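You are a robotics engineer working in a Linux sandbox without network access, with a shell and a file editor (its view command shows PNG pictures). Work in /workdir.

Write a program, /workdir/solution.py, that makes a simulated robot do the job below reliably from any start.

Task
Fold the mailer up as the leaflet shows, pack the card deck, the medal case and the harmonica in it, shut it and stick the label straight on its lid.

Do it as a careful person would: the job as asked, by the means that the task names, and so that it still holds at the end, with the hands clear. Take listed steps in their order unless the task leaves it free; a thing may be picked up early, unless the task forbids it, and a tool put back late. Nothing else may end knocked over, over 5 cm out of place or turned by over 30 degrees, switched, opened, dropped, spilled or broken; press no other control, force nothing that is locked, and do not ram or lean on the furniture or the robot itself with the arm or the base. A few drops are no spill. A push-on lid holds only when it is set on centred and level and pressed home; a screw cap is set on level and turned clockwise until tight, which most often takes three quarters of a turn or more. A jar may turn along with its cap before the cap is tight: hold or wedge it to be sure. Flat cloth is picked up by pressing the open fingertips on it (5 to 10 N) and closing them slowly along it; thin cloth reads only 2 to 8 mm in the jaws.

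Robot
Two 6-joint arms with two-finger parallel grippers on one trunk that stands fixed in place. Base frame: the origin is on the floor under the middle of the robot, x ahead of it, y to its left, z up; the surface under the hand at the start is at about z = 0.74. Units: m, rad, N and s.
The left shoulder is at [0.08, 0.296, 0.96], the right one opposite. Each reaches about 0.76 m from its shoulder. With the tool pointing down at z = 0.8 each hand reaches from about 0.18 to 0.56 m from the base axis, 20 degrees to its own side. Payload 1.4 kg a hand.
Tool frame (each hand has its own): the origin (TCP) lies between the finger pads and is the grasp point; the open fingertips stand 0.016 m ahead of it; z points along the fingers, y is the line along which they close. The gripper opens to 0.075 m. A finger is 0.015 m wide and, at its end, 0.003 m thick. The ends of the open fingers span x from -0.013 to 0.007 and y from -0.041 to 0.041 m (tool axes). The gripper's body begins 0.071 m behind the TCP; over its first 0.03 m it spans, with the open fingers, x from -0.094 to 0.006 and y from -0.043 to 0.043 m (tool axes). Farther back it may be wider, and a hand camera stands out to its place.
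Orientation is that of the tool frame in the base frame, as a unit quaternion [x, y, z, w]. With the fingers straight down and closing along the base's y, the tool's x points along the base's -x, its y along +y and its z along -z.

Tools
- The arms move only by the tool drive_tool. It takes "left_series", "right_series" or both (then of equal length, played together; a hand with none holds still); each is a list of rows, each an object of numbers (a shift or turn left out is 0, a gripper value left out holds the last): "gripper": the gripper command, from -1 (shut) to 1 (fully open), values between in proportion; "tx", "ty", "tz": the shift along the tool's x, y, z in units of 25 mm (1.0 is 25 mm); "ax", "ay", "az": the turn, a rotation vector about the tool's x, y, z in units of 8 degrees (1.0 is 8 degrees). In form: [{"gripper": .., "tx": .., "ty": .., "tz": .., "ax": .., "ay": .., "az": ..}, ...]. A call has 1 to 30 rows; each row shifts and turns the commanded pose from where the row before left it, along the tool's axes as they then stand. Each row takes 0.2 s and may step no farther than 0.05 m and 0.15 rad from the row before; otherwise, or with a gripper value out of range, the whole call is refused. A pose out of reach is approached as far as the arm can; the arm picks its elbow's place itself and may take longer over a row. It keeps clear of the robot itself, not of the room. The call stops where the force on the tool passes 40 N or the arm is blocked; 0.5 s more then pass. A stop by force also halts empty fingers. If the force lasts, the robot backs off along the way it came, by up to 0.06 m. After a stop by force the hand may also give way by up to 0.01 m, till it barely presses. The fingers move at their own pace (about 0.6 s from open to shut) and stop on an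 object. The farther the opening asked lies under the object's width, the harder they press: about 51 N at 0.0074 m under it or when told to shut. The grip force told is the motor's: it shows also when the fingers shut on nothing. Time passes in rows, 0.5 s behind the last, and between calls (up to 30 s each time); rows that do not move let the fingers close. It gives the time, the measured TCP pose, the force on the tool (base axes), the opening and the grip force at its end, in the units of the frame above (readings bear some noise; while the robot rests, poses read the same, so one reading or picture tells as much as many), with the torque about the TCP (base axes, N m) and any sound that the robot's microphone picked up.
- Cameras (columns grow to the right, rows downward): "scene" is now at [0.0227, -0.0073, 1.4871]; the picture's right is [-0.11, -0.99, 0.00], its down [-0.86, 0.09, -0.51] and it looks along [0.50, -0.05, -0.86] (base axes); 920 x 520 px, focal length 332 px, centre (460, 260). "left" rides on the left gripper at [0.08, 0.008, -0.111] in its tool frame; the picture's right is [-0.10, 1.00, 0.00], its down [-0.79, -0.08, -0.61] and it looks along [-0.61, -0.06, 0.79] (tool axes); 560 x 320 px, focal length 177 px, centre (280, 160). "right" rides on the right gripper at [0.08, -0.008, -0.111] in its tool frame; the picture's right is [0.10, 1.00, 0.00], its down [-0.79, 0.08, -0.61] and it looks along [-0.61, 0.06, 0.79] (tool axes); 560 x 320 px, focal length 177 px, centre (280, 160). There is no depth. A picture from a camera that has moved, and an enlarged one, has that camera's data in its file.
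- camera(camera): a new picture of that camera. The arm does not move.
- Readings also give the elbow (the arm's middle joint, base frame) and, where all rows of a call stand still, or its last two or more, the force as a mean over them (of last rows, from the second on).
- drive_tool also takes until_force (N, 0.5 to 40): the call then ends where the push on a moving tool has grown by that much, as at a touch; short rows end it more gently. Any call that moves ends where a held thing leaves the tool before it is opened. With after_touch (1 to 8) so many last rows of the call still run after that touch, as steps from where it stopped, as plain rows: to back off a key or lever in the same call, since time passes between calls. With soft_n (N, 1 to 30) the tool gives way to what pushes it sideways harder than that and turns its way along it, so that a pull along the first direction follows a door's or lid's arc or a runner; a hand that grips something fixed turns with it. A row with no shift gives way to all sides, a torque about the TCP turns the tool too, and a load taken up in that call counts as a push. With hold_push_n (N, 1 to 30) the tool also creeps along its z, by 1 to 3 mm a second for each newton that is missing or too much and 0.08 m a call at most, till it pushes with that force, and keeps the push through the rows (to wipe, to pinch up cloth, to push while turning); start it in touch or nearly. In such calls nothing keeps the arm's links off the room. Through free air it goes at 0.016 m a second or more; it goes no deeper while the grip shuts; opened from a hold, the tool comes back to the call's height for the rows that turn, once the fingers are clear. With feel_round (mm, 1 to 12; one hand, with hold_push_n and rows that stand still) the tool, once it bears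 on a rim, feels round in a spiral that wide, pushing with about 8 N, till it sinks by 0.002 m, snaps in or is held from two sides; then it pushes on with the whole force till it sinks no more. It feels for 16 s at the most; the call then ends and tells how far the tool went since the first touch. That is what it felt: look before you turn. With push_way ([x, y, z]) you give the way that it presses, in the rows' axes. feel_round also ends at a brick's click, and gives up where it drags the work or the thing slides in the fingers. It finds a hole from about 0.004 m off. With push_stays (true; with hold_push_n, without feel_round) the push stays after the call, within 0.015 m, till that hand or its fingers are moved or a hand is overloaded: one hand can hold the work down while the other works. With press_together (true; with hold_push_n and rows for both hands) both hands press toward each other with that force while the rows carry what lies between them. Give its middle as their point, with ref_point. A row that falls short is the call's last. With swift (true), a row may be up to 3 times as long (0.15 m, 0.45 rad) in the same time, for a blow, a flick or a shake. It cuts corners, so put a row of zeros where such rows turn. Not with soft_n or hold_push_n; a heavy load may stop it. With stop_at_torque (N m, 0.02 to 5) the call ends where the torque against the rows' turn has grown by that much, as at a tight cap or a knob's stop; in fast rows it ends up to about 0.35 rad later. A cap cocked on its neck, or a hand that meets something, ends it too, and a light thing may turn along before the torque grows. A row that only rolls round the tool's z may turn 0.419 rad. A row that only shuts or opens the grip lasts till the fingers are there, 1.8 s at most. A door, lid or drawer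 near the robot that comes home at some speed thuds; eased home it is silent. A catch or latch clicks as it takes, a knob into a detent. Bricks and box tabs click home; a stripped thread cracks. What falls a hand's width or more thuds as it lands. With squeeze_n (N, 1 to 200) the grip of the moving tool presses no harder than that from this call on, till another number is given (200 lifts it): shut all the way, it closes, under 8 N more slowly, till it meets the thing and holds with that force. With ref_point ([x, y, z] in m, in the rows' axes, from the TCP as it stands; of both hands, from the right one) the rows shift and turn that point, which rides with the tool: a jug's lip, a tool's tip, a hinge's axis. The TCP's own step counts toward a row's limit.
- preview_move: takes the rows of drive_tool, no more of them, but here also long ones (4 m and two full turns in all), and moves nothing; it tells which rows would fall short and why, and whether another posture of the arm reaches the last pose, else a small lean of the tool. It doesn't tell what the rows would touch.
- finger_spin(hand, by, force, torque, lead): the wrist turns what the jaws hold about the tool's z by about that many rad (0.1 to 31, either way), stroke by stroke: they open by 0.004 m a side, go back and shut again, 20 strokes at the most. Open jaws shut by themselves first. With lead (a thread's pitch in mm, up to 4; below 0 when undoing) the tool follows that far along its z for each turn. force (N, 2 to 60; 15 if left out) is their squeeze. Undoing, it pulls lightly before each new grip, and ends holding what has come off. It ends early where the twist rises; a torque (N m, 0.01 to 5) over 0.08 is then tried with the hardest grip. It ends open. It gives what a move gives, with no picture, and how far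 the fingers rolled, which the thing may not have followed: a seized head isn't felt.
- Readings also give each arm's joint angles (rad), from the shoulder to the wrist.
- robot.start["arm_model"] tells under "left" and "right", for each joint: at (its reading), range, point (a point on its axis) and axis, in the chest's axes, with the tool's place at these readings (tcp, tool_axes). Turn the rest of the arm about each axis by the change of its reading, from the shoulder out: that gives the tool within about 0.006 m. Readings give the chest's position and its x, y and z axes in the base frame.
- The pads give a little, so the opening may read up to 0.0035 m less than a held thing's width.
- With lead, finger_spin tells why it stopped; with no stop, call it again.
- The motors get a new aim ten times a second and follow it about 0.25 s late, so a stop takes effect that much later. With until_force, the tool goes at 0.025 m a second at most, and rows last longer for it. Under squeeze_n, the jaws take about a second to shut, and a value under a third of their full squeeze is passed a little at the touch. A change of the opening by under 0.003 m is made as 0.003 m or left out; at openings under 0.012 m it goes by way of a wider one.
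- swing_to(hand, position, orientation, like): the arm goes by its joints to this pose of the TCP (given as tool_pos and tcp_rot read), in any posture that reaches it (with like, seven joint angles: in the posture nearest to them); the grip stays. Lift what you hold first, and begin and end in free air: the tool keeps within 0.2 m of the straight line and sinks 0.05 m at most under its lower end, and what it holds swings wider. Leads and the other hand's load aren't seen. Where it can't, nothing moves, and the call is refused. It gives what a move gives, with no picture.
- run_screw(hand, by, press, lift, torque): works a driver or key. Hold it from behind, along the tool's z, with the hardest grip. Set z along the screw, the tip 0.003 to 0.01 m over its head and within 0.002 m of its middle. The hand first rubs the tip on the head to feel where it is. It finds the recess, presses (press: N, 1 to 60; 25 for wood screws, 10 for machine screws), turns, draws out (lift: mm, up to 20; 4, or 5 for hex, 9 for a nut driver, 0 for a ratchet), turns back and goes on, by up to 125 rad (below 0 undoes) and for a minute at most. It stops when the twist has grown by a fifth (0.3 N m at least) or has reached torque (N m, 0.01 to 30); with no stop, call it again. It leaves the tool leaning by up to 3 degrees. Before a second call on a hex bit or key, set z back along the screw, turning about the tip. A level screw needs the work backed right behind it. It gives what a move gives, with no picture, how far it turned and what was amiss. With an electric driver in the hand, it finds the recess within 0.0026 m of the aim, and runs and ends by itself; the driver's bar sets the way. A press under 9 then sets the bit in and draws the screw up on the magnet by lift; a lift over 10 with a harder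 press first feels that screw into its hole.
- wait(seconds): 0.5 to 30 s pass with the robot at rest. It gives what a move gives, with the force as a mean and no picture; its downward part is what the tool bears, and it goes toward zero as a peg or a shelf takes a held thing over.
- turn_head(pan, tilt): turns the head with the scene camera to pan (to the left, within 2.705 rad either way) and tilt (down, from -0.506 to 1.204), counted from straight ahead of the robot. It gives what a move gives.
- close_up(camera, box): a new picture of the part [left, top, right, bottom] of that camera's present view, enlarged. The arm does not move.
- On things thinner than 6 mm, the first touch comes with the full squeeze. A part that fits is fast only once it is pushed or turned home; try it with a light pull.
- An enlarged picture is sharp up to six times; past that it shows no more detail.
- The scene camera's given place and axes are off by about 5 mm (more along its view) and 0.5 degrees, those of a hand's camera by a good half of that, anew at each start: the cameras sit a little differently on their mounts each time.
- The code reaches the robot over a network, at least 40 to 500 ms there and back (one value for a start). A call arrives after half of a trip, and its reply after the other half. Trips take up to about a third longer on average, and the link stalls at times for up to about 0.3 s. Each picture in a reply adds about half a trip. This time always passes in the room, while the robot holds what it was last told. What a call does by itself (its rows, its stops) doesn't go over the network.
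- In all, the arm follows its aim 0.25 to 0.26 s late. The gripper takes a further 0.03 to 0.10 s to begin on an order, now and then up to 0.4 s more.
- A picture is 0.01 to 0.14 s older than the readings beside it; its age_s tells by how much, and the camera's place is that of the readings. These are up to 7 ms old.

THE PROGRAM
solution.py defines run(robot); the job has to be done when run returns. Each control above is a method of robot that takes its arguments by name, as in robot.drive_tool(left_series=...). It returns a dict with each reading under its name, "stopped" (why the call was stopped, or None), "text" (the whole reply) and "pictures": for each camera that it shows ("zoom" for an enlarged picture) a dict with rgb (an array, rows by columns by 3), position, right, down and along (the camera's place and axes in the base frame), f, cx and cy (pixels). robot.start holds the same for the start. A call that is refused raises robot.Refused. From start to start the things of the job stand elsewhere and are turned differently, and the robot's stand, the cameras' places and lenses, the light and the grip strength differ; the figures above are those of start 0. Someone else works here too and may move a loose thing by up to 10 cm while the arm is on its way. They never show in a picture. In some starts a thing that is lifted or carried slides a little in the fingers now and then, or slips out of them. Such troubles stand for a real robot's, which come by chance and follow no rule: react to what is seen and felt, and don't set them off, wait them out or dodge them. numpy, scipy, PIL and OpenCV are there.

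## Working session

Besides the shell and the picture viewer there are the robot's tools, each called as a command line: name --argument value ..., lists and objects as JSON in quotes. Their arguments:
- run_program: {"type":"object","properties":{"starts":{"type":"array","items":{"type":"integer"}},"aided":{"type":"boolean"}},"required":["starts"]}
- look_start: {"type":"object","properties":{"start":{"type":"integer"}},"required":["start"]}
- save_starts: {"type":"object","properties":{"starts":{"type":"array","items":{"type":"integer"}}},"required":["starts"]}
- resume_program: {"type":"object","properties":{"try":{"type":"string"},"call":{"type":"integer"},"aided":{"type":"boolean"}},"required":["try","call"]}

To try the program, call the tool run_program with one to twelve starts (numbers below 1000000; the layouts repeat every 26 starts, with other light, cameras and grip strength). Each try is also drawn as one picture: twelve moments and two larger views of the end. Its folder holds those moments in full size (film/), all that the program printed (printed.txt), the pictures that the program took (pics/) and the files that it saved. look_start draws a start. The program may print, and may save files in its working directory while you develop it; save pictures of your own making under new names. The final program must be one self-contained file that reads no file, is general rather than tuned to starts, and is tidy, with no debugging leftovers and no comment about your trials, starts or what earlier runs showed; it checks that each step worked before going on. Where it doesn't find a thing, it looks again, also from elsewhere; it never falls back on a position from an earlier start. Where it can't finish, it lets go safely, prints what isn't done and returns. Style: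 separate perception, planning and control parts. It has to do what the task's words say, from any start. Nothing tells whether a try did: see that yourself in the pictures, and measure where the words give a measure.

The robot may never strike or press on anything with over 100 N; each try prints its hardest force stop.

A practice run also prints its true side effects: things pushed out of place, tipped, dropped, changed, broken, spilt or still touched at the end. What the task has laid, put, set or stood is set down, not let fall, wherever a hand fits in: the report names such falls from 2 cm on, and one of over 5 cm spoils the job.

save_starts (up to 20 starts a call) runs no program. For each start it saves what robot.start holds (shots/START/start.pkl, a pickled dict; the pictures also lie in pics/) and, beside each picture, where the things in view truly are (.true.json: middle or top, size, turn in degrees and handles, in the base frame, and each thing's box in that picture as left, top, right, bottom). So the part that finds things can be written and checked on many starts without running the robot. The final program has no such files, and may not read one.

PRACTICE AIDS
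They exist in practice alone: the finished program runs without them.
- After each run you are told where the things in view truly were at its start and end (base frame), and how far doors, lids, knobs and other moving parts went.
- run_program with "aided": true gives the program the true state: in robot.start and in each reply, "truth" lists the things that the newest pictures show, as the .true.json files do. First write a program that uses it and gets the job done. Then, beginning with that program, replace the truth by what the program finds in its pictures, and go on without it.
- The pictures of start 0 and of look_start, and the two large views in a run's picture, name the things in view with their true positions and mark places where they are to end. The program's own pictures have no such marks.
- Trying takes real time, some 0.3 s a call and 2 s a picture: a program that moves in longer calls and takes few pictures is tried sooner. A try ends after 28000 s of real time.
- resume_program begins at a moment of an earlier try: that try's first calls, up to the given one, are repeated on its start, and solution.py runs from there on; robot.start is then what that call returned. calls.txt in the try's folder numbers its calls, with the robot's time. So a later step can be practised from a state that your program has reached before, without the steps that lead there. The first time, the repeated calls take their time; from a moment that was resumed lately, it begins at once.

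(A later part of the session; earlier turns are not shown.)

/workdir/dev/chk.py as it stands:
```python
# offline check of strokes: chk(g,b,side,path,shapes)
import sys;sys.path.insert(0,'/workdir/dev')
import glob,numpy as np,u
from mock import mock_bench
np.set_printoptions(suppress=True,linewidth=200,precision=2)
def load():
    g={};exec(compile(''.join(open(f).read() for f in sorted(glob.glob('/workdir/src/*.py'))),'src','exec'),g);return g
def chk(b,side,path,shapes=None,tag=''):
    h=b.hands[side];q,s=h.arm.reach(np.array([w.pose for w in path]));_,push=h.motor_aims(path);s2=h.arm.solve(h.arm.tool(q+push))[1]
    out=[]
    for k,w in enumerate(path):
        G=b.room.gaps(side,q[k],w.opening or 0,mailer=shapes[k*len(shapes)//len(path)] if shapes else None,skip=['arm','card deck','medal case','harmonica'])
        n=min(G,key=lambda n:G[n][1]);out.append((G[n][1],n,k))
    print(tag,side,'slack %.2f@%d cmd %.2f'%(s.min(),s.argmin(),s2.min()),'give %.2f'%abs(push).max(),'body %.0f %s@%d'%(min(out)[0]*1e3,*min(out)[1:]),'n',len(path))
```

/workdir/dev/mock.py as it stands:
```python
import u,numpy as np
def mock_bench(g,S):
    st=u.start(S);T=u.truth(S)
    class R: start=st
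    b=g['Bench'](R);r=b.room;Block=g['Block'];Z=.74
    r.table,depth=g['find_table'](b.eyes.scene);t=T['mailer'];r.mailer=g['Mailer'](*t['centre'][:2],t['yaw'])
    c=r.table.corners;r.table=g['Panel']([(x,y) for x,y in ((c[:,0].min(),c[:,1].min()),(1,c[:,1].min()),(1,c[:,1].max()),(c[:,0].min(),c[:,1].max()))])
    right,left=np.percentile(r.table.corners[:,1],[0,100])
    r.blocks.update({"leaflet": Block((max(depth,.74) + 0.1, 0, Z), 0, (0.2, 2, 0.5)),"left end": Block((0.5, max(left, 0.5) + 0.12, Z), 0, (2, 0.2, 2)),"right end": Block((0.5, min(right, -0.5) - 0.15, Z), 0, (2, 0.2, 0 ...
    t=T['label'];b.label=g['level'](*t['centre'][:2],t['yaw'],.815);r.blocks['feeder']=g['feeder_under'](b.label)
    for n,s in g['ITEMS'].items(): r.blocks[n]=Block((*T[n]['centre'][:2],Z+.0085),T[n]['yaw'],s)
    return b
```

```bash
cd /workdir && cat src/e3_lid.py && cat dev/q24.py && cat exp/l4.py
```

```text
# ======================================================================
# Planning: strokes that shut the lid
# ======================================================================
# The wings and the tuck are bent beforehand, but not much: their spring is what holds the lid in the box.

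PAD = np.array([-0.002, 0.0, 0.009])
WINGS = [side + " lid wing" for side in SIDES]


def bite(mailer, panel, point, way, flip, down):
    """The jaws hold a panel at a point of the flat blank, where the fingers point along `way` (degrees)."""
    T, along = mailer.frames()[panel], turned(EZ, way) @ EX
    return Waypoint(T[:3, :3] @ aimed(along, flip * np.cross(EZ, along)), place(T, [*point, 0]), PAD, 0, -down * EZ)


def wing_crank(mailer, side):
    wing, sign = side + " lid wing", SIGN[side]
    return [bite(mailer.folded({wing: angle}), wing, (sign * 0.132, 0.205), 90 + sign * 125, sign, 3)
            for angle in np.linspace(mailer.angles[wing], 105, 12)]


def tuck_crank(mailer):
    """The right hand bends the tuck over; the lid goes back meanwhile, which keeps the hand in reach."""
    shapes = np.linspace((mailer.angles["tuck flap"], mailer.angles["lid"]), (114, -30), 16)
    return [bite(mailer.folded({"tuck flap": tuck, "lid": lid}), "tuck flap", (0.055, 0.294), 235, 1, 2) for tuck, lid in shapes]


def lid_carry(mailer, side):
    """One finger bears on the tuck, which steadies the box; the other shoves a wing in; so they take the lid down.

    Rows: progress, angles of the lid, the tuck and the wing, lever on the wing, press on the tuck."""
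    wing, sign, inward = side + " lid wing", SIGN[side], mailer.way(-SIGN[side], 0, 0)
    lid, tuck, spread = (mailer.angles[name] for name in ("lid", "tuck flap", wing))
    rows = [(0, lid, tuck - 12, spread - 10, 0.045, 0), (10, lid, tuck + 14, spread - 5, 0.045, 2.4),
            (50, lid + 5, 82, 102, 0.047, 2.4), (80, 30, 78, 102, 0.044, 1.6), (100, 50, 76, 102, 0.038, 1.4),
            (120, 66, 74, 102, 0.026, 1.4)]
    path = []
    for _, down, bent, shoved, lever, press in ramp(rows, 10.5):
        frames = mailer.folded({"lid": down, "tuck flap": bent, wing: shoved}).frames()
        high = place(frames["tuck flap"], [sign * 0.066, 0.265, -CARD / 2])
        span = high - place(frames[wing], [sign * (0.0868 + lever), 0.229 - 0.42 * lever, -CARD / 2])
        across, opening = unit(span), min(np.linalg.norm(span), WIDE_OPEN)
        along = mailer.way(-sign, 0.25, -0.5)
        along = unit(along - across * (across @ along))
        axes = aimed(along, sign * np.cross(across, along))
        force = inward * np.interp(shoved, [55, 102], [0, 1.6]) - press * EZ
        path.append(Waypoint(axes, high, fingertip(axes, across, opening), opening, force))
    return path


def corner_hold(mailer):
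    """The left hand's fingers on the top of the left wall, by the front corner."""
    inward = mailer.way(1, 0, 0)
    return Waypoint(aimed(leaning(inward, 40), inward), mailer.point(-0.096, -0.05, 0.0755), (-0.007, 0, 0.013), 0, -9 * EZ)


def tucking(mailer):
    """The right jaws straddle the tuck's crease and lead the tuck in behind the front wall; then one presses the lid home.

    Rows: progress, angles of the lid and of the tuck, gap of the rear finger, drive on the lid."""
    lid, tuck, front = mailer.angles["lid"], mailer.angles["tuck flap"], mailer.way(0, -1, 0)
    over = max(lid + 8, 40)
    rows = [(-5, lid, tuck - 12, 0.004, 0), (5, lid, tuck + 5, 0.007, 0), (30, lid + 5, 98, 0.008, 0),
            (50, over, 121, 0.004, 1), (60, over + 6, 121, 0, 4), (80, 66, 121, 0, 5.5), (85, 67, 119, 0, 6)]

    def straddling(across):
        return aimed(np.cross(mailer.way(1, 0, 0), across), mailer.way(1, 0, 0)) @ turned(EY, -32)

    leading, pressing = [], []
    for _, down, bent, gap, drive in ramp(rows, 5):
        frames = mailer.folded({"lid": down, "tuck flap": bent}).frames()
        tip = place(frames["tuck flap"], [0, 0.289, -CARD / 2])
        span = tip - place(frames["lid"], [0, 0.215, -CARD / 2 - gap])
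        axes, opening = straddling(front if span[2] > 0 else unit(span)), min(np.linalg.norm(span), WIDE_OPEN)
        force = frames["tuck flap"][:3, 2] * 4.8 * np.clip((bent - tuck) / (121 - tuck), 0, 1) + frames["lid"][:3, 2] * drive
        leading.append(Waypoint(axes, tip, fingertip(axes, front, opening) + CORNER, opening, force))
    for down, opening, force in ((67, 0.055, 5.5), (70, 0.07, 5), (75, 0.07, 5), (82, 0.07, 5), (90, 0.07, 7)):
        axes, tip = straddling(front), place(mailer.folded({"lid": down}).frames()["lid"], [0, 0.215, -CARD / 2])
        pressing.append(Waypoint(axes, tip, fingertip(axes, -front, opening) + CORNER, opening, -force * EZ))
    return leading, pressing


def lid_raising(mailer):
    """The shut fingers get under the edge of a tuck that has missed the box, and raise the lid by it."""
    back = mailer.way(0, 1, 0)
    axes, path = hand_axes(back, 55, mailer.way(1, 0, 0), 28), []
    for share in np.linspace(0, 1, 8):
        T = mailer.folded({"lid": mailer.angles["lid"] * (1 - share) + 20 * share}).frames()["tuck flap"]
        tip = place(T, [0, 0.3135, CARD / 2 + 0.005 * (share == 0)]) + 0.018 * leaning(back, 55)
        path.append(Waypoint(axes, tip, fingertip(axes, back, 0.006) + CORNER, 0, 1.5 * EZ * min(3 * share, 1)))
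    return path


def lid_work(mailer):
    bent = mailer.folded({**dict.fromkeys(WINGS, 50), "tuck flap": 66, "lid": -8})
    return ([(side, wing_crank(mailer, side)) for side in SIDES] + [(side, lid_carry(bent, side)) for side in SIDES]
            + [("right", tuck_crank(mailer)), ("left", [wall_pinch(mailer, "left")]), ("left", [corner_hold(mailer)]),
               ("right", sum(tucking(bent.folded({"lid": 36})), []))])
import sys;sys.path.insert(0,'/workdir/dev')
from chk import *
g=load();globals().update(g)
b=mock_bench(g,12)
box=Mailer(.425,0,-90).folded({**{n:90 for n in CREASES if n!='base'},'lid':66,'tuck flap':57,**dict.fromkeys(WINGS,88)})
for x,y,yaw in ((.425,0,-90),(.41,-.03,-95),(.44,.03,-84)):
    b.room.mailer=m=box.moved(x,y,yaw);p=lid_raising(m);p=[p[0].slack(.025*m.way(0,-1,0))]+p;chk(b,'right',p,[m])
    print(np.round(1e3*b.room.robot_margin('right',sum(b.hands['right'].motor_aims(p)),postures_on(b.hands['left'],[corner_hold(m)],1),.0)))
goal=Mailer(.425,0,-90)
for x,y,yaw in ((.413,0,-51),(.40,.02,-39),(.37,0,-45),(.42,.1,-70),(.36,0,-90),(.34,.03,-110),(.45,-.05,-120)):
    b.room.mailer=m=Mailer(x,y,yaw).folded({'front wall':80,'back wall':84});print(x,y,yaw,plan_box_grip(b.room,'left',stages_to(m,goal)),plan_box_grip(b.room,'right',stages_to(m,goal)))
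def run(robot):
    VERBOSE[0] = 1; b = make_bench(robot); BENCHES.append(b)
    lead, pressing = tucking(b.mailer); leaving = hold_corner(b)
    b.travel('right', lead[0].but(.015 * EZ)); m = b.mailer; w = pressing[0]
    b.control.move('right', *[w.but(target=place(m.folded({'lid': a}).frames()['lid'], [0, .215, -CARD / 2]), opening=.075, force=-3 * EZ * (a > 35)) for a in (30, 45, 60)]); b.control.move('left', *leaving)
    press_lid(b, pressing[1:])
    print(carry_out(b, *STEPS[9][1:]))
```

```bash
cd /workdir && cat src/e1_room.py src/f_control.py src/g1_bench.py
```

```text
# ======================================================================
# Planning: room for the arms
# ======================================================================

ARM_GAP = 0.02
FINGER_COUNT = 2 * len(FINGER_SPHERES)
BULKY = np.r_[0:FINGER_COUNT:3, FINGER_COUNT:FINGER_COUNT + len(BODY_SPHERES)]


def leaning(toward, degrees):
    """Straight down, leant by so many degrees toward a level direction."""
    angle = np.radians(degrees)[..., None]
    return unit(toward) * np.sin(angle) - EZ * np.cos(angle)


def aimed(along, edge):
    """Tool axes: the fingers point along `along`, their straight edge (and the camera) faces `edge`."""
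    z = unit(along)
    x = unit(edge - dot(edge, z)[..., None] * z)
    return np.stack([x, np.cross(z, x), z], -1)


def fingertip(axes, toward, opening):
    """The tool point at the end of the inner face of the finger that lies toward `toward`."""
    return TIP + EY * np.sign(axes[:, 1] @ toward) * opening / 2


class Waypoint:
    """A tool point brought to a place, with a jaw opening and a force that the tool is to exert there."""

    def __init__(self, axes, target, point=TIP, opening=None, force=(0, 0, 0)):
        self.axes, self.target, self.point = axes, np.array(target, float), np.array(point, float)
        self.opening, self.force = opening, np.array(force, float)

    @property
    def pose(self):
        return frame(self.axes, self.target - self.axes @ self.point)

    def but(self, shift=(0, 0, 0), **changes):
        values = {**vars(self), **changes}
        values["target"] = values["target"] + np.asarray(shift, float)
        return Waypoint(**values)

    def slack(self, shift=(0, 0, 0), **changes):
        """The same without a force."""
        return self.but(shift, force=(0, 0, 0), **changes)

    def drawn_back(self, distance, **changes):
        return self.slack(-distance * self.axes[:, 2], **changes)

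    def toward(self, other, share):
        turn = rotation_vector(self.axes.T @ other.axes)
        begin = place(self.pose, other.point)
        opening = other.opening
        if opening is not None and self.opening is not None and self.opening > 0:
            opening = self.opening + (opening - self.opening) * share
        return Waypoint(self.axes @ rotation(turn * share), begin + (other.target - begin) * share, other.point,
                        opening, self.force + (other.force - self.force) * share)


def from_body(centres):
    """Distances of an arm's spheres from the robot's body, less the berth that it wants; the camera's is wider."""
    distances = np.minimum(PLATFORM.distance(centres), TRUNK.distance(centres)) - ARM_GAP
    distances[..., FINGER_COUNT] -= 0.03
    return distances


class Room:
    """What the arms have to keep clear of."""

    def __init__(self, hands):
        self.hands = hands
        self.mailer = None
        self.table = None
        self.blocks = {}

    def gaps(self, side, q, opening, mailer=None, skip=(), other=None):
        """Clearances of the fingers and of the rest of the arm, by obstacle, for stacks of joint angles."""
        centres, radii = self.hands[side].arm.spheres(q, opening)
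        distances = {name: block.distance(centres) for name, block in self.blocks.items() if name not in skip}
        distances["table"] = centres[..., 2] - TABLE_Z
        if "body" not in skip:
            distances["body"] = from_body(centres)
        mailer = mailer or self.mailer
        if mailer and "mailer" not in skip:
            distances["mailer"] = mailer.distance(centres, skip)
        if "arm" not in skip:
            partner = self.hands[OTHER[side]]
            theirs, their_radii = partner.arm.spheres(*(other or (partner.q, partner.opening)))
            squares = dot(centres, centres)[..., None] + dot(theirs, theirs) - 2 * centres @ theirs.T
            distances["arm"] = (np.sqrt(np.maximum(squares, 0)) - their_radii).min(-1) - ARM_GAP
        return {name: ((d - radii)[..., :FINGER_COUNT].min(-1), (d - radii)[..., FINGER_COUNT:].min(-1))
                for name, d in distances.items()}

    def clearance(self, side, q, opening, **options):
        return np.min([np.minimum(*pair) for pair in self.gaps(side, q, opening, **options).values()], axis=0)

    def poke_margin(self, side, q, mailer, opening=0):
        """Clearance from things, where the very ends of the fingers may touch."""
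        centres, radii = self.hands[side].arm.spheres(q, opening)
        allowance = np.zeros(len(radii))
        allowance[:FINGER_COUNT] = np.tile(np.interp(FINGER_SPHERES[:, 3], [-0.05, -0.01, 0.008], [0, 0.008, 0.03]), 2)
        distances = [centres[..., 2] - TABLE_Z, mailer.distance(centres)]
        distances += [block.distance(centres) for block in self.blocks.values()]
        return (np.min(distances, axis=0) - radii + allowance).min(-1)

    def robot_margin(self, side, q, others=None, opening=0):
        """Clearance from the robot's own body and from postures of the other arm (its present one by default)."""
        partner = self.hands[OTHER[side]]
        centres, radii = self.hands[side].arm.spheres(q, opening)
        centres, radii, nearest = centres[..., BULKY, :], radii[BULKY], from_body(centres)[..., BULKY]
        for posture in partner.postures() if others is None else others:
            theirs, their_radii = (values[BULKY] for values in partner.arm.spheres(*posture))
            squares = dot(centres, centres)[..., None] + dot(theirs, theirs) - 2 * centres @ theirs.T
            nearest = np.minimum(nearest, (np.sqrt(np.maximum(squares, 0)) - their_radii).min(-1) - ARM_GAP)
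        return np.minimum((nearest - radii).min(-1), self.hands[side].from_barred(q))

    def route(self, side, begin, end, opening, margin=0.02, skip=()):
        """Joint angles from begin to end between which straight lines keep clear, or None."""
        arm = self.hands[side].arm
        at_ends = self.clearance(side, np.array([begin, end]), opening, skip=skip)
        tips = place(arm.tool(np.array([begin, end])), TIP)

        def is_free(a, b):
            q = np.linspace(a, b, int(np.abs(b - a).max() / 0.04) + 2)
            away = np.linalg.norm(place(arm.tool(q), TIP)[:, None] - tips, axis=-1)
            needed = np.minimum(margin, (at_ends - 0.002 + 0.2 * away).min(-1))
            return bool(np.all(self.clearance(side, q, opening, skip=skip) >= needed))

        def escapes(q):
            T = arm.tool(q)
            for shift in (0.06 * EZ, -0.06 * T[:3, 2], 0.12 * EZ, -0.12 * T[:3, 2], 0.06 * EZ - 0.06 * T[:3, 2]):
                angles, slack = arm.solve(frame(T[:3, :3], T[:3, 3] + shift))
                if slack > 0:
                    yield angles

        if is_free(begin, end):
            return [begin, end]
        trees = [[[q]] + [[q, via] for via in escapes(q) if is_free(q, via)] for q in (begin, end)]
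        for first in trees[0]:
            for last in trees[1]:
                if is_free(first[-1], last[-1]):
                    return first + last[::-1]
        random = np.random.default_rng(0)
        for attempt in range(300):
            grown, facing = trees[attempt % 2], trees[1 - attempt % 2]
            via = grown[random.integers(len(grown))][-1] if attempt % 3 else (begin + end) / 2
            via = via + random.normal(0, 0.25, 6) * [1, 1, 1, 1, 1, 2] + [0, -0.1, 0, 0, 0, 0]
            if arm.solve(arm.tool(via))[1] < 0.05 or np.any(via < arm.limits[:, 0]) or np.any(via > arm.limits[:, 1]):
                continue
            branch, partner = (min(tree, key=lambda b: np.abs(b[-1] - via).sum()) for tree in (grown, facing))
            if is_free(branch[-1], via):
                grown.append(branch + [via])
                if is_free(via, partner[-1]):
                    joined = grown[-1] + partner[::-1]
                    return joined[::-1] if attempt % 2 else joined
        return None


TIP_CORNERS = TIP + np.array([(x, y, 0) for x in (-0.005, 0.005) for y in (-0.003, 0.003)])
POKE_AXES = np.array([aimed(leaning(turned(EZ, way) @ EX, lean), turned(EZ, way + roll) @ EX)
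                      for lean in (8, 20, 32, 44, 56, 68) for way in range(0, 360, 45 if lean < 10 else 20)
                      for roll in range(0, 360, 30)])


class Touch:
    """A spot that the shut fingertips press on, the way they press, the force and the mailer's shape meanwhile."""

    def __init__(self, spot, way, force, mailer):
        self.spot, self.way, self.force, self.mailer = spot, unit(way), np.array(force, float), mailer

    def tool_points(self, axes):
        """The part of the tips that meets the spot first."""
        weights = np.exp((self.way @ axes) @ TIP_CORNERS.T / 0.0007)
        return weights @ TIP_CORNERS / weights.sum(-1, keepdims=True)

    def waypoint(self, axes):
        return Waypoint(axes, self.spot, self.tool_points(axes), 0, self.force)


def rate_pokes(room, side, touch, axes, others):
    """Joint angles and margins (m) for the tool axes that may serve for a touch."""
    arm = room.hands[side].arm
    axes = axes[axes[:, :, 2] @ touch.way > -0.15]
    q, slack = arm.reach(frame(axes, touch.spot - (axes @ touch.tool_points(axes)[..., None])[..., 0]))
    keep = slack > 0.08
    axes, q, slack = axes[keep], q[keep], slack[keep]
    give = touch.force @ arm.jacobian(q, TIP)[:, :3] / JOINT_STIFFNESS
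    aims = q + give
    margin = np.minimum(np.minimum(slack, arm.solve(arm.tool(aims))[1]) * 0.08, (0.3 - np.abs(give).max(1)) * 0.2)
    for stage in range(3):
        keep = np.argsort(-margin)[:np.clip(np.sum(margin > 0.002), 40, None)]
        axes, q, aims, margin = axes[keep], q[keep], aims[keep], margin[keep]
        if stage == 0:
            margin = np.minimum(margin, room.poke_margin(side, q, touch.mailer))
        elif stage == 1:
            for angles in (q, aims):
                margin = np.minimum(margin, room.robot_margin(side, angles, others))
    return axes, q, margin


def plan_pokes(room, side, touches, keys=6, others=None):
    """Waypoints for a row of touches, with the tool turned so that it keeps clear; and the least margin."""
    chosen = np.unique(np.linspace(0, len(touches) - 1, keys).round().astype(int))
    layers, costs, links = [], None, []
    for k in chosen:
        axes, q, margin = rate_pokes(room, side, touches[k], POKE_AXES, others)
        if len(q) == 0:
            return None, -np.inf
        own = np.exp(-margin / 0.007) + 0.01 * np.abs(q[:, 5]) + 0.03 * axes[:, 2, 2]
        if layers:
            total = costs[:, None] + 0.3 * np.sum((layers[-1][1][:, None] - q) ** 2, axis=-1)
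            links.append(total.argmin(0))
            own = own + total.min(0)
        costs = own
        layers.append((axes, q, margin))
    picks = [costs.argmin()]
    for link in links[::-1]:
        picks.insert(0, link[picks[0]])
    key_q = np.array([layer[1][i] for layer, i in zip(layers, picks)])
    q = np.stack([np.interp(np.arange(len(touches)), chosen, column) for column in key_q.T], -1)
    axes = room.hands[side].arm.true_tool(q)[:, :3, :3]
    return [t.waypoint(a) for t, a in zip(touches, axes)], min(layer[2][i] for layer, i in zip(layers, picks))


HOLD_AXES = np.array([aimed(leaning(turned(EZ, way) @ EX, lean), turned(EZ, way + roll) @ EX)
                      for lean in (10, 20, 30, 40) for way in range(0, 360, 20) for roll in range(0, 360, 30)])


def some(things, count):
    return [things[k] for k in np.linspace(0, len(things) - 1, count).round().astype(int)]


def postures_on(hand, path, count=5):
    """Commanded joint angles and openings here and there along a path."""
    path = some(path, count)
    return [(q, w.opening or 0) for q, w in zip(sum(hand.motor_aims(path)), path)]


def plan_hold(room, side, spots, shapes, others, force, opening):
    """How to press the card down at one of some spots, clear of its shapes and of the other arm's postures.

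    Open jaws press with both tips, which keeps the card from swivelling. Gives the waypoint and its margin."""
    arm, choices = room.hands[side].arm, HOLD_AXES[np.abs(HOLD_AXES[:, 2, 1]) * opening < 1e-6]
    axes, spots = np.tile(choices, (len(spots), 1, 1)), np.repeat(spots, len(choices), 0)
    q, slack = arm.reach(frame(axes, spots - axes @ TIP))
    give = -arm.jacobian(q, TIP)[:, 2] / JOINT_STIFFNESS
    forces = np.minimum(force, 0.2 / np.abs(give).max(1))
    aims = q + give * forces[:, None]
    margin = np.minimum(np.minimum(slack, arm.solve(arm.tool(aims))[1]) * 0.08, 0.025)

    def from_things(k):
        gaps = room.gaps(side, q[k], opening, skip=["mailer", "arm"])
        return np.min([body if name == "table" else np.minimum(tips + 0.008, body) for name, (tips, body) in gaps.items()], 0)

    def from_card(k):
        gaps = [room.gaps(side, q[k], opening, shape, shape.lying() + ["arm"])["mailer"] for shape in shapes]
        return np.min([np.minimum(tips + 0.008, body) for tips, body in gaps], 0)

    def from_robot(k):
        return np.minimum(*(room.robot_margin(side, angles[k], others, opening) for angles in (q, aims)))

    live = np.flatnonzero(slack > 0.15)
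    if len(live) == 0:
        return None, -np.inf
    for clearance in (from_things, from_robot, from_card):
        margin[live] = np.minimum(margin[live], clearance(live))
        live = live[np.argsort(-margin[live] - 0.0005 * forces[live])[:max(60, len(live) // 2)]]
    best = live[np.argmax((margin + 0.0005 * forces - 0.004 * axes[:, 2, 2] - 0.001 * np.abs(q[:, 5]))[live])]
    return Waypoint(axes[best], spots[best], opening=opening, force=-forces[best] * EZ), margin[best]


# ======================================================================
# Control
# ======================================================================

class Setback(Exception):
    """A step did not go as planned."""


class Hand:
    """One arm's model, what it was last told and what it last read."""

    def __init__(self, start, side):
        self.side = side
        self.arm = Arm(start, side)
        self.barred = []
        self.read(start)
        self.adopt_reading()

    def read(self, reply):
        axes = Rotation.from_quat(reply[self.side + "_tcp_rot"]).as_matrix()
        self.read_pose = frame(axes, reply[self.side + "_tool_pos"])
        self.q = self.arm.solve(self.read_pose)[0]
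        self.opening = reply[self.side + "_width"]

    def adopt_reading(self):
        self.command = self.read_pose
        self.aim = self.q
        self.lead = np.zeros(6)
        self.goal = Waypoint(self.pose[:3, :3], place(self.pose, TIP), opening=self.opening)

    @property
    def pose(self):
        return self.arm.true_tool(self.q)

    def postures(self):
        """Joint angles and opening, as they are and as they are commanded."""
        return [(self.q, self.opening), (self.arm.solve(self.command)[0], self.opening)]

    def from_barred(self, q):
        """A margin (m) from the postures in which the robot has found the arm too near its body."""
        return np.min([0.05 * np.linalg.norm(q - barred, axis=-1) - 0.02 for barred in self.barred] + [1 + 0 * q[..., 0]], axis=0)

    def body_gap(self, q):
        centres, radii = self.arm.spheres(q, self.opening)
        return np.min(np.minimum(PLATFORM.distance(centres), TRUNK.distance(centres)) - radii)

    def here(self):
        """The goal without its force, at the place that the tool has got to."""
        return self.goal.slack(-self.miss())

    def miss(self):
        """From where the goal's tool point is to where it should be."""
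        return self.goal.target - place(self.pose, self.goal.point)

    def force(self):
        """The force that the tool exerts, from how far the soft joints trail their command."""
        torques = JOINT_STIFFNESS * (self.arm.solve(self.command)[0] - self.q)
        J = self.arm.jacobian(self.q, self.goal.point)[:3]
        weights = 1 / (JOINT_STIFFNESS * JOINT_LAG)
        return np.linalg.lstsq(J.T * weights[:, None], torques * weights, rcond=None)[0]

    def command_for(self, q, push):
        """The tool pose to command for the next joint aim: ahead of it by the joints' friction."""
        self.lead = np.clip(self.lead + 2 * (q - self.aim), -JOINT_LAG, JOINT_LAG)
        self.aim = q
        return self.arm.tool(q + push + self.lead)

    def motor_aims(self, waypoints):
        """Joint angles at the waypoints, and what is added to them to exert the waypoints' forces."""
        q, _ = self.arm.reach(np.array([w.pose for w in waypoints]))
        J = [self.arm.jacobian(angles, w.point)[:3] for angles, w in zip(q, waypoints)]
        return q, np.array([j.T @ w.force for j, w in zip(J, waypoints)]) / JOINT_STIFFNESS


class Controller:
    """Turns waypoints into rows for the robot."""

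    def __init__(self, robot):
        self.robot = robot
        self.hands = {side: Hand(robot.start, side) for side in SIDES}
        self.settings = {}
        self.clicks = 0

    def take(self, reply):
        self.clicks += sum(line.count("click") for line in reply["text"].splitlines() if line.startswith("heard"))
        for hand in self.hands.values():
            hand.read(reply)
        return reply

    def wait(self, seconds):
        self.take(self.robot.wait(seconds=seconds))

    def follow(self, pace=0.008, **paths):
        """Lead each named hand through its waypoints; `pace` is the longest step (m) in 0.2 s."""
        count = max(len(path) for path in paths.values())
        fine = {side: [] for side in paths}
        for i in range(count):
            legs = {}
            for side, path in paths.items():
                begin = fine[side][-1] if fine[side] else self.hands[side].goal
                legs[side] = (begin, path[min(i, len(path) - 1)])
            steps = max(self.steps_for(side, *leg, pace) for side, leg in legs.items())
            for side, (begin, end) in legs.items():
                fine[side] += [begin.toward(end, (k + 1) / steps) for k in range(steps)]
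        self.play({side: (*self.hands[side].motor_aims(path), path) for side, path in fine.items()})

    def steps_for(self, side, begin, end, pace):
        hand = self.hands[side]
        q, push = hand.motor_aims([begin, end])
        first, last = hand.arm.tool(q + push)
        length = np.linalg.norm(last[:3, 3] - first[:3, 3])
        turn = np.linalg.norm(rotation_vector(first[:3, :3].T @ last[:3, :3]))
        return max(1, int(np.ceil(max(length / pace, turn / min(0.12, 10 * pace)))))

    def play(self, plans):
        """Send joint aims (angles, additions for force, waypoints) to the robot."""
        for side, (q, _, _) in plans.items():
            if self.hands[side].body_gap(q) < min(0.002, self.hands[side].body_gap(self.hands[side].q) - 0.003):
                raise Setback(f"the {side} arm would meet the robot's body")
        rows = {side: [] for side in plans}
        for aims in zip(*(zip(*plan) for plan in plans.values())):
            hands = [self.hands[side] for side in plans]
            commands = [hand.command_for(q, push) for hand, (q, push, _) in zip(hands, aims)]
            steps = [inverse(hand.command) @ command for hand, command in zip(hands, commands)]
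            parts = 1 + int(max(max(np.linalg.norm(step[:3, 3]) / 0.048, np.linalg.norm(rotation_vector(step[:3, :3])) / 0.145)
                                for step in steps))
            if len(rows[hands[0].side]) + parts > 30:
                self.send(rows)
                rows = {side: [] for side in plans}
            for hand, command, step, (_, _, goal) in zip(hands, commands, steps, aims):
                rows[hand.side] += self.rows_for(step, parts, goal.opening)
                hand.command = command
                hand.goal = goal.but(opening=hand.goal.opening if goal.opening is None else goal.opening)
        self.send(rows)

    def send(self, rows):
        reply = self.take(self.robot.drive_tool(**{side + "_series": rows[side] for side in rows}, **self.settings))
        self.settings = {}
        trouble = reply["stopped"] and "a move was stopped: " + reply["stopped"]
        for side in rows:
            if not trouble and side + " hand out of reach" in reply["text"] and not self.confirm(side):
                trouble = f"the {side} hand does not get there"
                if "the robot's body" in reply["text"]:
                    self.hands[side].barred.append(self.hands[side].aim)
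        if trouble:
            for side in rows:
                self.hands[side].adopt_reading()
            raise Setback(trouble)

    @staticmethod
    def rows_for(step, parts, opening):
        turn = rotation_vector(step[:3, :3]) / parts
        rows = []
        for k in range(parts):
            shift = rotation(-k * turn) @ step[:3, 3] / parts
            values = np.r_[shift / 0.025, np.degrees(turn) / 8]
            rows.append(dict(zip(("tx", "ty", "tz", "ax", "ay", "az"), map(float, values))))
            if opening is not None:
                rows[-1]["gripper"] = float(np.clip(2 * opening / WIDE_OPEN - 1, -1, 1))
        return rows

    def move(self, side, *path, pace=0.008):
        self.follow(pace, **{side: list(path)})

    def glide(self, side, joints, end):
        """Go through free air along straight lines between joint angles, ending at the waypoint `end`."""
        q = [joints[0]]
        for a, b in zip(joints[:-1], joints[1:]):
            steps = int(np.ceil(np.abs((b - a) / [0.08, 0.08, 0.1, 0.14, 0.14, 0.14]).max() + 1e-9))
            q += list(np.linspace(a, b, steps + 1)[1:])
        q = np.array(q[1:])
        self.play({side: (q, 0 * q, [end] * len(q))})

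    def confirm(self, side):
        """Restate the command in absolute terms, as the robot alters rows that come too near itself."""
        command = self.hands[side].command
        try:
            self.take(self.robot.swing_to(hand=side, position=command[:3, 3].tolist(),
                                          orientation=Rotation.from_matrix(command[:3, :3]).as_quat().tolist()))
        except self.robot.Refused:
            return False
        return True

    def grip(self, side, force):
        """Shut the jaws on a thing, pressing no harder than `force` (N)."""
        self.settings = {"squeeze_n": force}
        self.move(side, *[self.hands[side].goal.but(opening=0)] * 6)


# ======================================================================
# The job: moves and looks that all steps share
# ======================================================================

class Bench:
    """The robot at its table: control, cameras and the picture of the room that they share."""

    def __init__(self, robot):
        self.robot = robot
        self.control = Controller(robot)
        self.hands = self.control.hands
        self.eyes = Eyes(robot, self.hands)
        self.room = Room(self.hands)
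        self.tipped = 0
        self.label = None
        self.stations = None
        self.packed = []
        self.carried = None

    @property
    def mailer(self):
        return self.room.mailer

    def travel(self, side, waypoint, margin=0.02, skip=(), exact=True):
        """Take a hand through free air to a waypoint."""
        hand = self.hands[side]
        q, slack = hand.arm.reach(waypoint.pose)
        opening = max(hand.opening, waypoint.opening or 0)
        routes = (self.room.route(side, hand.aim, q, opening, gap, skip) for gap in (margin, margin / 2, 0.002))
        route = next(filter(None, routes), None) if slack > -0.02 else None
        if route is None:
            raise Setback(f"the {side} hand has no clear way")
        self.control.glide(side, route, waypoint)
        if exact:
            self.control.confirm(side)

    def park(self, side, spot=(0.25, 0.33, 0.92)):
        hand, spot = self.hands[side], np.array(spot) * [1, -SIGN[side], 1]
        parked = Waypoint(poking(hand.arm, spot, 10), spot)
        if not np.allclose(hand.goal.pose, parked.pose, atol=0.002):
            self.travel(side, parked, exact=False)

    def measure(self, expected, hands, slid):
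        """The shape that fits new pictures best, and the share of the card that it gets wrong."""
        expected = {"base": (0, 0.1), **expected}
        guess = self.mailer.folded({name: angle for name, (angle, _) in expected.items()})
        spread = np.r_[slid, slid, 500 * slid, [expected.get(name, (0, 3))[1] for name in CREASES]]
        corners = np.concatenate([place(T, PANELS[name].corners) for name, T in guess.frames().items()])
        views = [self.eyes.close_up(corners, 0.02 + 2 * slid)] + [self.eyes.from_hand(side) for side in hands]
        return fit_mailer(views, guess, spread)

    def look(self, expected=None, hands=(), slid=0.004):
        """Measure the mailer anew; `expected` gives an angle and its spread for creases that may have changed."""
        mailer, wrong = self.measure(expected or {}, hands, slid)
        if wrong > 0.22:
            raise Setback("the mailer does not lie as it should")
        self.room.mailer, self.tipped = mailer.folded({"base": 0}), mailer.angles["base"]

    def press(self, side, waypoint):
        self.travel(side, waypoint.drawn_back(0.04 + 0.1 * np.sin(np.radians(self.tipped))))
        self.control.move(side, waypoint.slack(), waypoint, pace=0.012)

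    def release(self, side, pace=0.012):
        """Take a pressing hand off."""
        here = self.hands[side].here()
        self.control.move(side, here.but(0.003 * EZ), here.drawn_back(0.04), pace=pace)

    def pinch(self, opening=0.03, **grips):
        """Shut the jaws of one or both hands on the card."""
        for side, waypoint in grips.items():
            self.travel(side, waypoint.drawn_back(0.045, opening=opening))
        self.control.follow(0.012, **{side: [w.slack(opening=opening)] + [w.slack(opening=0)] * 4 for side, w in grips.items()})
        if any(not 0.0007 < self.hands[side].opening < 0.006 for side in grips):
            raise Setback("the jaws have missed the card")

    def let_go(self, *sides, opening=0.03):
        self.control.settings = {"squeeze_n": 200}
        places = {side: self.hands[side].here() for side in sides}
        self.control.follow(0.012, **{side: [w] + [w.but(opening=opening)] * 2 for side, w in places.items()})
        self.control.follow(0.012, **{side: [w.drawn_back(0.05, opening=opening)] for side, w in places.items()})

    def stand_back(self):
        """Let go of whatever the hands hold or press on, and park them."""
        for side, hand in self.hands.items():
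            hand.arm.load = NO_LOAD
            if self.room.clearance(side, hand.q, hand.opening, skip=["arm", "body"]) < 0.025:
                with suppress(Setback):
                    self.let_go(side, opening=min(hand.opening + 0.015, WIDE_OPEN))
        for side in (*SIDES, *SIDES):
            with suppress(Setback):
                self.park(side)
```

```bash
cd /workdir && cat src/g4_walls.py src/h_run.py dev/chk.py
```

```text
# ======================================================================
# The job: folding the walls
# ======================================================================

def back_off(bench, side, path, out, share=0.7):
    """Let a flap spring back slowly, by going back along its stroke."""
    back = [w.slack() for w in path[::-1]][:int(share * len(path)):2]
    bench.control.move(side, *back, back[-1].but(0.03 * out + 0.03 * EZ), pace=0.02)


def flick_up(bench, side, crease, push):
    """Feel for the table and for a flat flap's edge, and bend the flap so that a finger fits under it."""
    control, hand, path = bench.control, bench.hands[side], flick(bench.mailer, crease, push)
    first, out = path[0].slack(), -unit(path[0].force)
    bench.travel(side, first.but(0.009 * out + 0.014 * EZ))
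    control.move(side, first.but(0.009 * out), first.but(0.009 * out, force=-3 * EZ), pace=0.006)
    offset = -hand.miss()[2] * EZ
    control.move(side, *[first.but(offset, force=path[0].force - down * EZ) for down in (3, 0.5)], pace=0.006)
    offset -= out * np.clip(hand.miss() @ out, -0.01, 0.01)
    control.move(side, *[w.but(offset) for w in path[1:]], pace=0.012)
    control.move(side, path[-3].slack(offset), path[-3].slack(0.03 * out + 0.02 * EZ), pace=0.015)


def go_under(bench, side, path, out):
    """Bring a finger under a raised edge and go along a stroke from there."""
    bench.travel(side, path[0].slack(0.025 * out + 0.004 * EZ))
    bench.control.move(side, path[0].slack(0.01 * out), path[0].slack())
    if -bench.hands[side].miss() @ out > 0.012:
        bench.control.move(side, path[0].slack(0.03 * out + 0.01 * EZ))
        raise Setback("a finger does not get under the card")
    bench.control.move(side, *path, pace=0.013)


def hold_down(bench, side, spots, force, shapes, stroke, opening=0):
    """Press the card down at one of some spots, clear of the mailer's shapes and of the other hand's stroke.

    If the other hand holds the card now, it lets go only after this one has taken over."""
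    spots, partner = place(bench.mailer.pose, [(x, y, CARD / 2) for x, y in spots]), bench.hands[OTHER[side]]
    taking_over = bool(partner.goal.force.any())
    others = postures_on(partner, stroke) + partner.postures() * taking_over
    hold, margin = plan_hold(bench.room, side, spots, some(shapes, 10), others, force, opening)
    if opening and margin < 0.004:
        hold, margin = plan_hold(bench.room, side, spots, some(shapes, 10), others, force, 0)
    if hold is None:
        raise Setback("the mailer cannot be held down")
    if not taking_over:
        bench.park(partner.side)
    bench.press(side, hold)
    if taking_over:
        bench.release(partner.side)


def free_wing(bench, height):
    """Flick the left wing off the table till it rests at least so high."""
    mailer, hand = bench.mailer, bench.hands["right"]
    if edge_height(mailer, "back wall") > height:
        return
    hold_down(bench, "right", [(-0.03, 0.03), (-0.025, 0.015), (-0.02, 0)], 18, raising(mailer)[:11], flick(mailer, "back wall", 7))
    bench.control.move("right", hand.goal.but(force=hand.goal.force + mailer.way(0, 1, 0) * 2.5))
    for attempt in range(8):
        flick_up(bench, "left", "back wall", (7, 8, 6)[attempt % 3])
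        bench.look({"back wall": (10, 8), "lid": (2, 4)}, ["left"])
        if edge_height(bench.mailer, "back wall") > 0.012:
            return bench.release("right")
    raise Setback("the back wall does not come off the table")


def lift_front_wall(bench):
    """The front wall is too stiff to be flicked: it is held down while the rest is rocked up, and then let go."""
    for attempt in range(4):
        if bench.mailer.angles["front wall"] > 10:
            return
        free_wing(bench, 0.012 + 0.006 * attempt)
        mailer, out = bench.mailer, bench.mailer.way(0, 1, 0)
        shapes = rocking(mailer)
        path = wing_lift(shapes, "front wall")
        hold_down(bench, "right", [(x, -0.098) for x in (-0.03, 0, 0.03)], 16, shapes, path)
        bench.room.mailer = shapes[0]
        go_under(bench, "left", path, out)
        back_off(bench, "left", path, out)
        bench.room.mailer = mailer.on_front_wall(28)
        bench.park("left")
        bench.release("right", 0.004)
        bench.room.mailer = mailer
        bench.look({"base": (4, 5), "front wall": (18, 8), "back wall": (mailer.angles["back wall"], 8)}, ["right"], 0.007)
    raise Setback("the front wall does not lift")


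def lift_back_wall(bench):
    for attempt in range(4):
        if bench.mailer.angles["back wall"] > 20:
            return
        free_wing(bench, 0.012 + 0.006 * attempt)
        shapes, out = raising(bench.mailer), bench.mailer.way(0, 1, 0)
        path = wing_lift(shapes, "back wall")
        hold_down(bench, "right", [(x, y) for x in (-0.02, 0.02) for y in (-0.025, -0.005)], 18, shapes, path)
        go_under(bench, "left", path, out)
        back_off(bench, "left", path, out)
        bench.look({"back wall": (25, 18), "front wall": (bench.mailer.angles["front wall"], 6)}, ["left"])
        bench.release("right")
    raise Setback("the back wall does not lift")


def fold_wall_over(bench, wall, spots, opening):
    """One hand shoves the wall over while the other holds the mailer down at one of some spots."""
    side, mailer, out = WALL_HANDS[wall], bench.mailer, bench.mailer.way(*PANELS[wall].outward)
    if mailer.angles[wall] > 72:
        return
    shapes = [mailer.folded({wall: angle}) for angle in np.linspace(mailer.angles[wall], 142, 10)]
    hold_down(bench, OTHER[side], spots, 19, shapes, wall_overfold(mailer, wall), opening)
    if bench.tipped > 3:
        bench.look({name: (mailer.angles[name], 6) for name in ("front wall", "back wall", "lid")}, slid=0.008)
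    for _ in range(3):
        path = wall_overfold(bench.mailer, wall)
        go_under(bench, side, path, out)
        bench.control.wait(20)
        back_off(bench, side, path, out)
        bench.look({wall: (80, 15), **({"lid": (5, 8)} if wall == "back wall" else {})}, [side], 0.008)
        if bench.mailer.angles[wall] > 72:
            return
    raise Setback(f"the {wall} does not stay up")


def fold_long_walls(bench):
    """Till its back wall is up, the mailer would tip over onto its lid; so the hands hold it down by turns."""
    lift_front_wall(bench)
    lift_back_wall(bench)
    fold_wall_over(bench, "front wall", [(x, y) for x in (-0.02, 0) for y in (0.03, 0.045)], 0)
    fold_wall_over(bench, "back wall", [(0.18, 0), (0.195, 0), (0.21, 0), (0.19, 0.015)], 0.06)
    for side, hand in bench.hands.items():
        if hand.goal.force.any():
            bench.release(side)


def slide_box(bench, side, goal):
    """Take the box by its front wall, with the given hand if it can, and slide it to a goal; gives the hand."""
    bench.stand_back()
    bench.look({wall: (bench.mailer.angles[wall], 6) for wall in WALL_HANDS}, slid=0.01)
    stages = stages_to(bench.mailer.folded({"front wall": 88}), goal)
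    side, tilt = plan_box_grip(bench.room, side, stages)
    bench.pinch(**{side: wall_pinch(bench.mailer, side, tilt=tilt)})
    bench.control.move(side, *[wall_pinch(stage, side, tilt=tilt) for stage in stages], pace=0.012)
    bench.room.mailer = stages[-1]
    return side


def hold_box_at(bench, side, goal):
    """Bring the box to a goal and hold it down there by its front wall."""
    for _ in range(3):
        mover = slide_box(bench, side, goal)
        if np.allclose(bench.hands[mover].goal.pose, wall_pinch(bench.mailer, side).pose):
            bench.control.move(side, wall_pinch(bench.mailer, side, 15), pace=0.012)
            return bench.look({"front wall": (88, 6)}, slid=0.008)
        bench.let_go(mover)
    raise Setback("the box cannot be held")


def fold_ear(bench, side, ear):
    for _ in range(3):
        if bench.mailer.angles[ear] > 76:
            return
        path, _ = plan_pokes(bench.room, side, ear_touches(bench.mailer, ear, 142))
        if path is None:
            break
        bench.travel(side, path[0].drawn_back(0.03).but(0.01 * EZ))
        bench.control.move(side, *path, pace=0.01)
        bench.control.wait(10)
        back = [w.slack() for w in path[:len(path) // 3 - 1:-2]]
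        bench.control.move(side, *back, back[-1].drawn_back(0.03).but(0.02 * EZ), pace=0.015)
        bench.look({ear: (80, 20), "back wall": (bench.mailer.angles["back wall"], 6)}, [side])
    if bench.mailer.angles[ear] <= 76:
        raise Setback(f"the {ear} does not stay in")


def straighten_back_wall(bench, side):
    mailer, ear = bench.mailer, side + " back ear"
    bench.pinch(0.026, **{side: ear_pinch(mailer, side, mailer.angles["back wall"], mailer.angles[ear], 0)})
    bench.control.move(side, ear_pinch(mailer, side, 93, 92, 0).but(force=1.5 * mailer.way(0, -1, -1)), pace=0.01)
    bench.control.wait(10)
    bench.control.move(side, ear_pinch(mailer, side, 85, 88, 0))
    bench.let_go(side, opening=0.026)
    bench.look({"back wall": (85, 6), ear: (85, 8)}, [side])


def expect_side(side, angles, spreads):
    return {side + part: pair for part, pair in zip(ROLL, zip(angles, spreads))}


def roll_side(bench, side):
    """Lift a side and bend its top over the ears, so that it stays well bent when it springs back."""
    out, crease = bench.mailer.way(SIGN[side], 0, 0), side + " outer wall"
    for attempt in range(6):
        if roll_angle(bench.mailer, side) > 90 and bench.mailer.angles[side + " wall top"] > 35:
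            return
        if edge_height(bench.mailer, crease) < 0.015 + 0.005 * attempt:
            flick_up(bench, side, crease, 4 + attempt % 3 / 2)
            bench.look(expect_side(side, (8, 3, 3), (8, 7, 7)), [side])
        if edge_height(bench.mailer, crease) > 0.01:
            path = side_roll(bench.mailer, side)
            go_under(bench, side, path, out)
            bench.control.wait(12)
            last = path[-1].slack()
            bench.control.move(side, last, last.but(0.03 * EZ - 0.01 * out), last.but(0.11 * EZ), pace=0.015)
            bench.look(expect_side(side, (45, 45, 15), (18, 20, 12)), [side])
    raise Setback(f"the {side} side does not roll")


def lock_side(bench, side):
    """Close the rolled side round the ears and press its tabs home."""
    control, path = bench.control, side_clasp(bench.mailer, side)
    around, shut, palm = side_closing(bench.mailer, side)
    bench.travel(side, path[0].drawn_back(0.045))
    control.move(side, *path, around)
    control.move(side, *[shut] * 5, pace=0.004)
    control.grip(side, 4)
    control.move(side, *[palm.but(force=-force * EZ) for force in (8, 16, 24, 24)])
    control.settings, palm = {"squeeze_n": 200}, palm.but(opening=0.036)
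    control.move(side, *[palm.but(force=-24 * EZ)] * 3, palm, palm.but(0.01 * EZ), palm.but(0.09 * EZ), pace=0.012)
    bench.look(expect_side(side, (85, 85, 85), (15, 15, 15)), [side])


def press_top(bench, side):
    press = top_press(bench.mailer, side)
    bench.travel(side, press.but(0.02 * EZ))
    bench.control.move(side, press, *[press.but(force=-24 * EZ)] * 2, press, press.but(0.04 * EZ))


def side_closed(mailer, side):
    return mailer.angles[side + " outer wall"] > 80 and roll_angle(mailer, side) > 245


def fold_side(bench, side):
    """Fold in a side's two ears and roll its double wall over them, till its two tabs have clicked home."""
    if min(bench.mailer.angles[wall] for wall in WALL_HANDS) < 55:
        fold_long_walls(bench)
    hold_box_at(bench, OTHER[side], bench.stations[side])
    if roll_angle(bench.mailer, side) < 45:
        for ear in (" back ear", " front ear"):
            fold_ear(bench, side, side + ear)
        if bench.mailer.angles["back wall"] < 81:
            straighten_back_wall(bench, side)
        bench.control.clicks = 0
    for _ in range(3):
        if not side_closed(bench.mailer, side):
            roll_side(bench, side)
            lock_side(bench, side)
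        if side_closed(bench.mailer, side):
            if bench.control.clicks < 2:
                press_top(bench, side)
            return bench.let_go(OTHER[side])
    raise Setback(f"the {side} side does not lock")


# ======================================================================
# The job: its steps
# ======================================================================

def side_creases(side):
    return ["front wall", "back wall"] + [side + part for part in (" front ear", " back ear", *ROLL)]


# Each step goes on from whatever state the mailer is in; the creases are those that it may leave changed.
STEPS = (("find the mailer", find_mailer, None),
         ("calibrate the left arm", lambda bench: calibrate(bench, "left"), None),
         ("calibrate the right arm", lambda bench: calibrate(bench, "right"), None),
         ("make room for the mailer", clear_ground, None),
         ("lay the blank ready", lay_blank, None),
         ("fold the long walls", fold_long_walls, ["base", "front wall", "back wall", "lid"]),
         ("fold the right side", lambda bench: fold_side(bench, "right"), side_creases("right")),
         ("fold the left side", lambda bench: fold_side(bench, "left"), side_creases("left")),
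         ("pack the items", pack, ["lid"]),
         ("shut the lid", shut_lid, ["lid", "tuck flap", *WINGS]),
         ("stick the label on", stick_label, ["lid"]),
         ("press the label down", press_label, ["lid"]))
TRIES = 5


def recover(bench, creases):
    """After a setback: take the hands away and see anew how the mailer and a lost item lie."""
    bench.stand_back()
    if creases:
        find_mailer_again(bench, creases)
    if bench.carried:
        find_things(bench, [bench.carried])
        bench.carried = None


def carry_out(bench, step, creases):
    """Try a step till it works; gives what stood in its way the last time, or None."""
    trouble = None
    for _ in range(TRIES):
        try:
            if trouble:
                recover(bench, creases)
            step(bench)
            return None
        except (Setback, bench.robot.Refused) as setback:
            trouble = str(setback)
    return trouble


def run(robot):
    bench = Bench(robot)
    for number, (name, step, creases) in enumerate(STEPS):
        trouble = carry_out(bench, step, creases)
        if trouble:
            bench.stand_back()
            print(f"Stopped, as {trouble}. Not done: " + "; ".join(name for name, _, _ in STEPS[number:]) + ".")
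            return
    print("The mailer is folded, packed, shut and labelled.")
# offline check of strokes: chk(g,b,side,path,shapes)
import sys;sys.path.insert(0,'/workdir/dev')
import glob,numpy as np,u
from mock import mock_bench
np.set_printoptions(suppress=True,linewidth=200,precision=2)
def load():
    g={};exec(compile(''.join(open(f).read() for f in sorted(glob.glob('/workdir/src/*.py'))),'src','exec'),g);return g
def chk(b,side,path,shapes=None,tag=''):
    h=b.hands[side];q,s=h.arm.reach(np.array([w.pose for w in path]));_,push=h.motor_aims(path);s2=h.arm.solve(h.arm.tool(q+push))[1]
    out=[]
    for k,w in enumerate(path):
        G=b.room.gaps(side,q[k],w.opening or 0,mailer=shapes[k*len(shapes)//len(path)] if shapes else None,skip=['arm','card deck','medal case','harmonica'])
        n=min(G,key=lambda n:G[n][1]);out.append((G[n][1],n,k))
    print(tag,side,'slack %.2f@%d cmd %.2f'%(s.min(),s.argmin(),s2.min()),'give %.2f'%abs(push).max(),'body %.0f %s@%d'%(min(out)[0]*1e3,*min(out)[1:]),'n',len(path))
```

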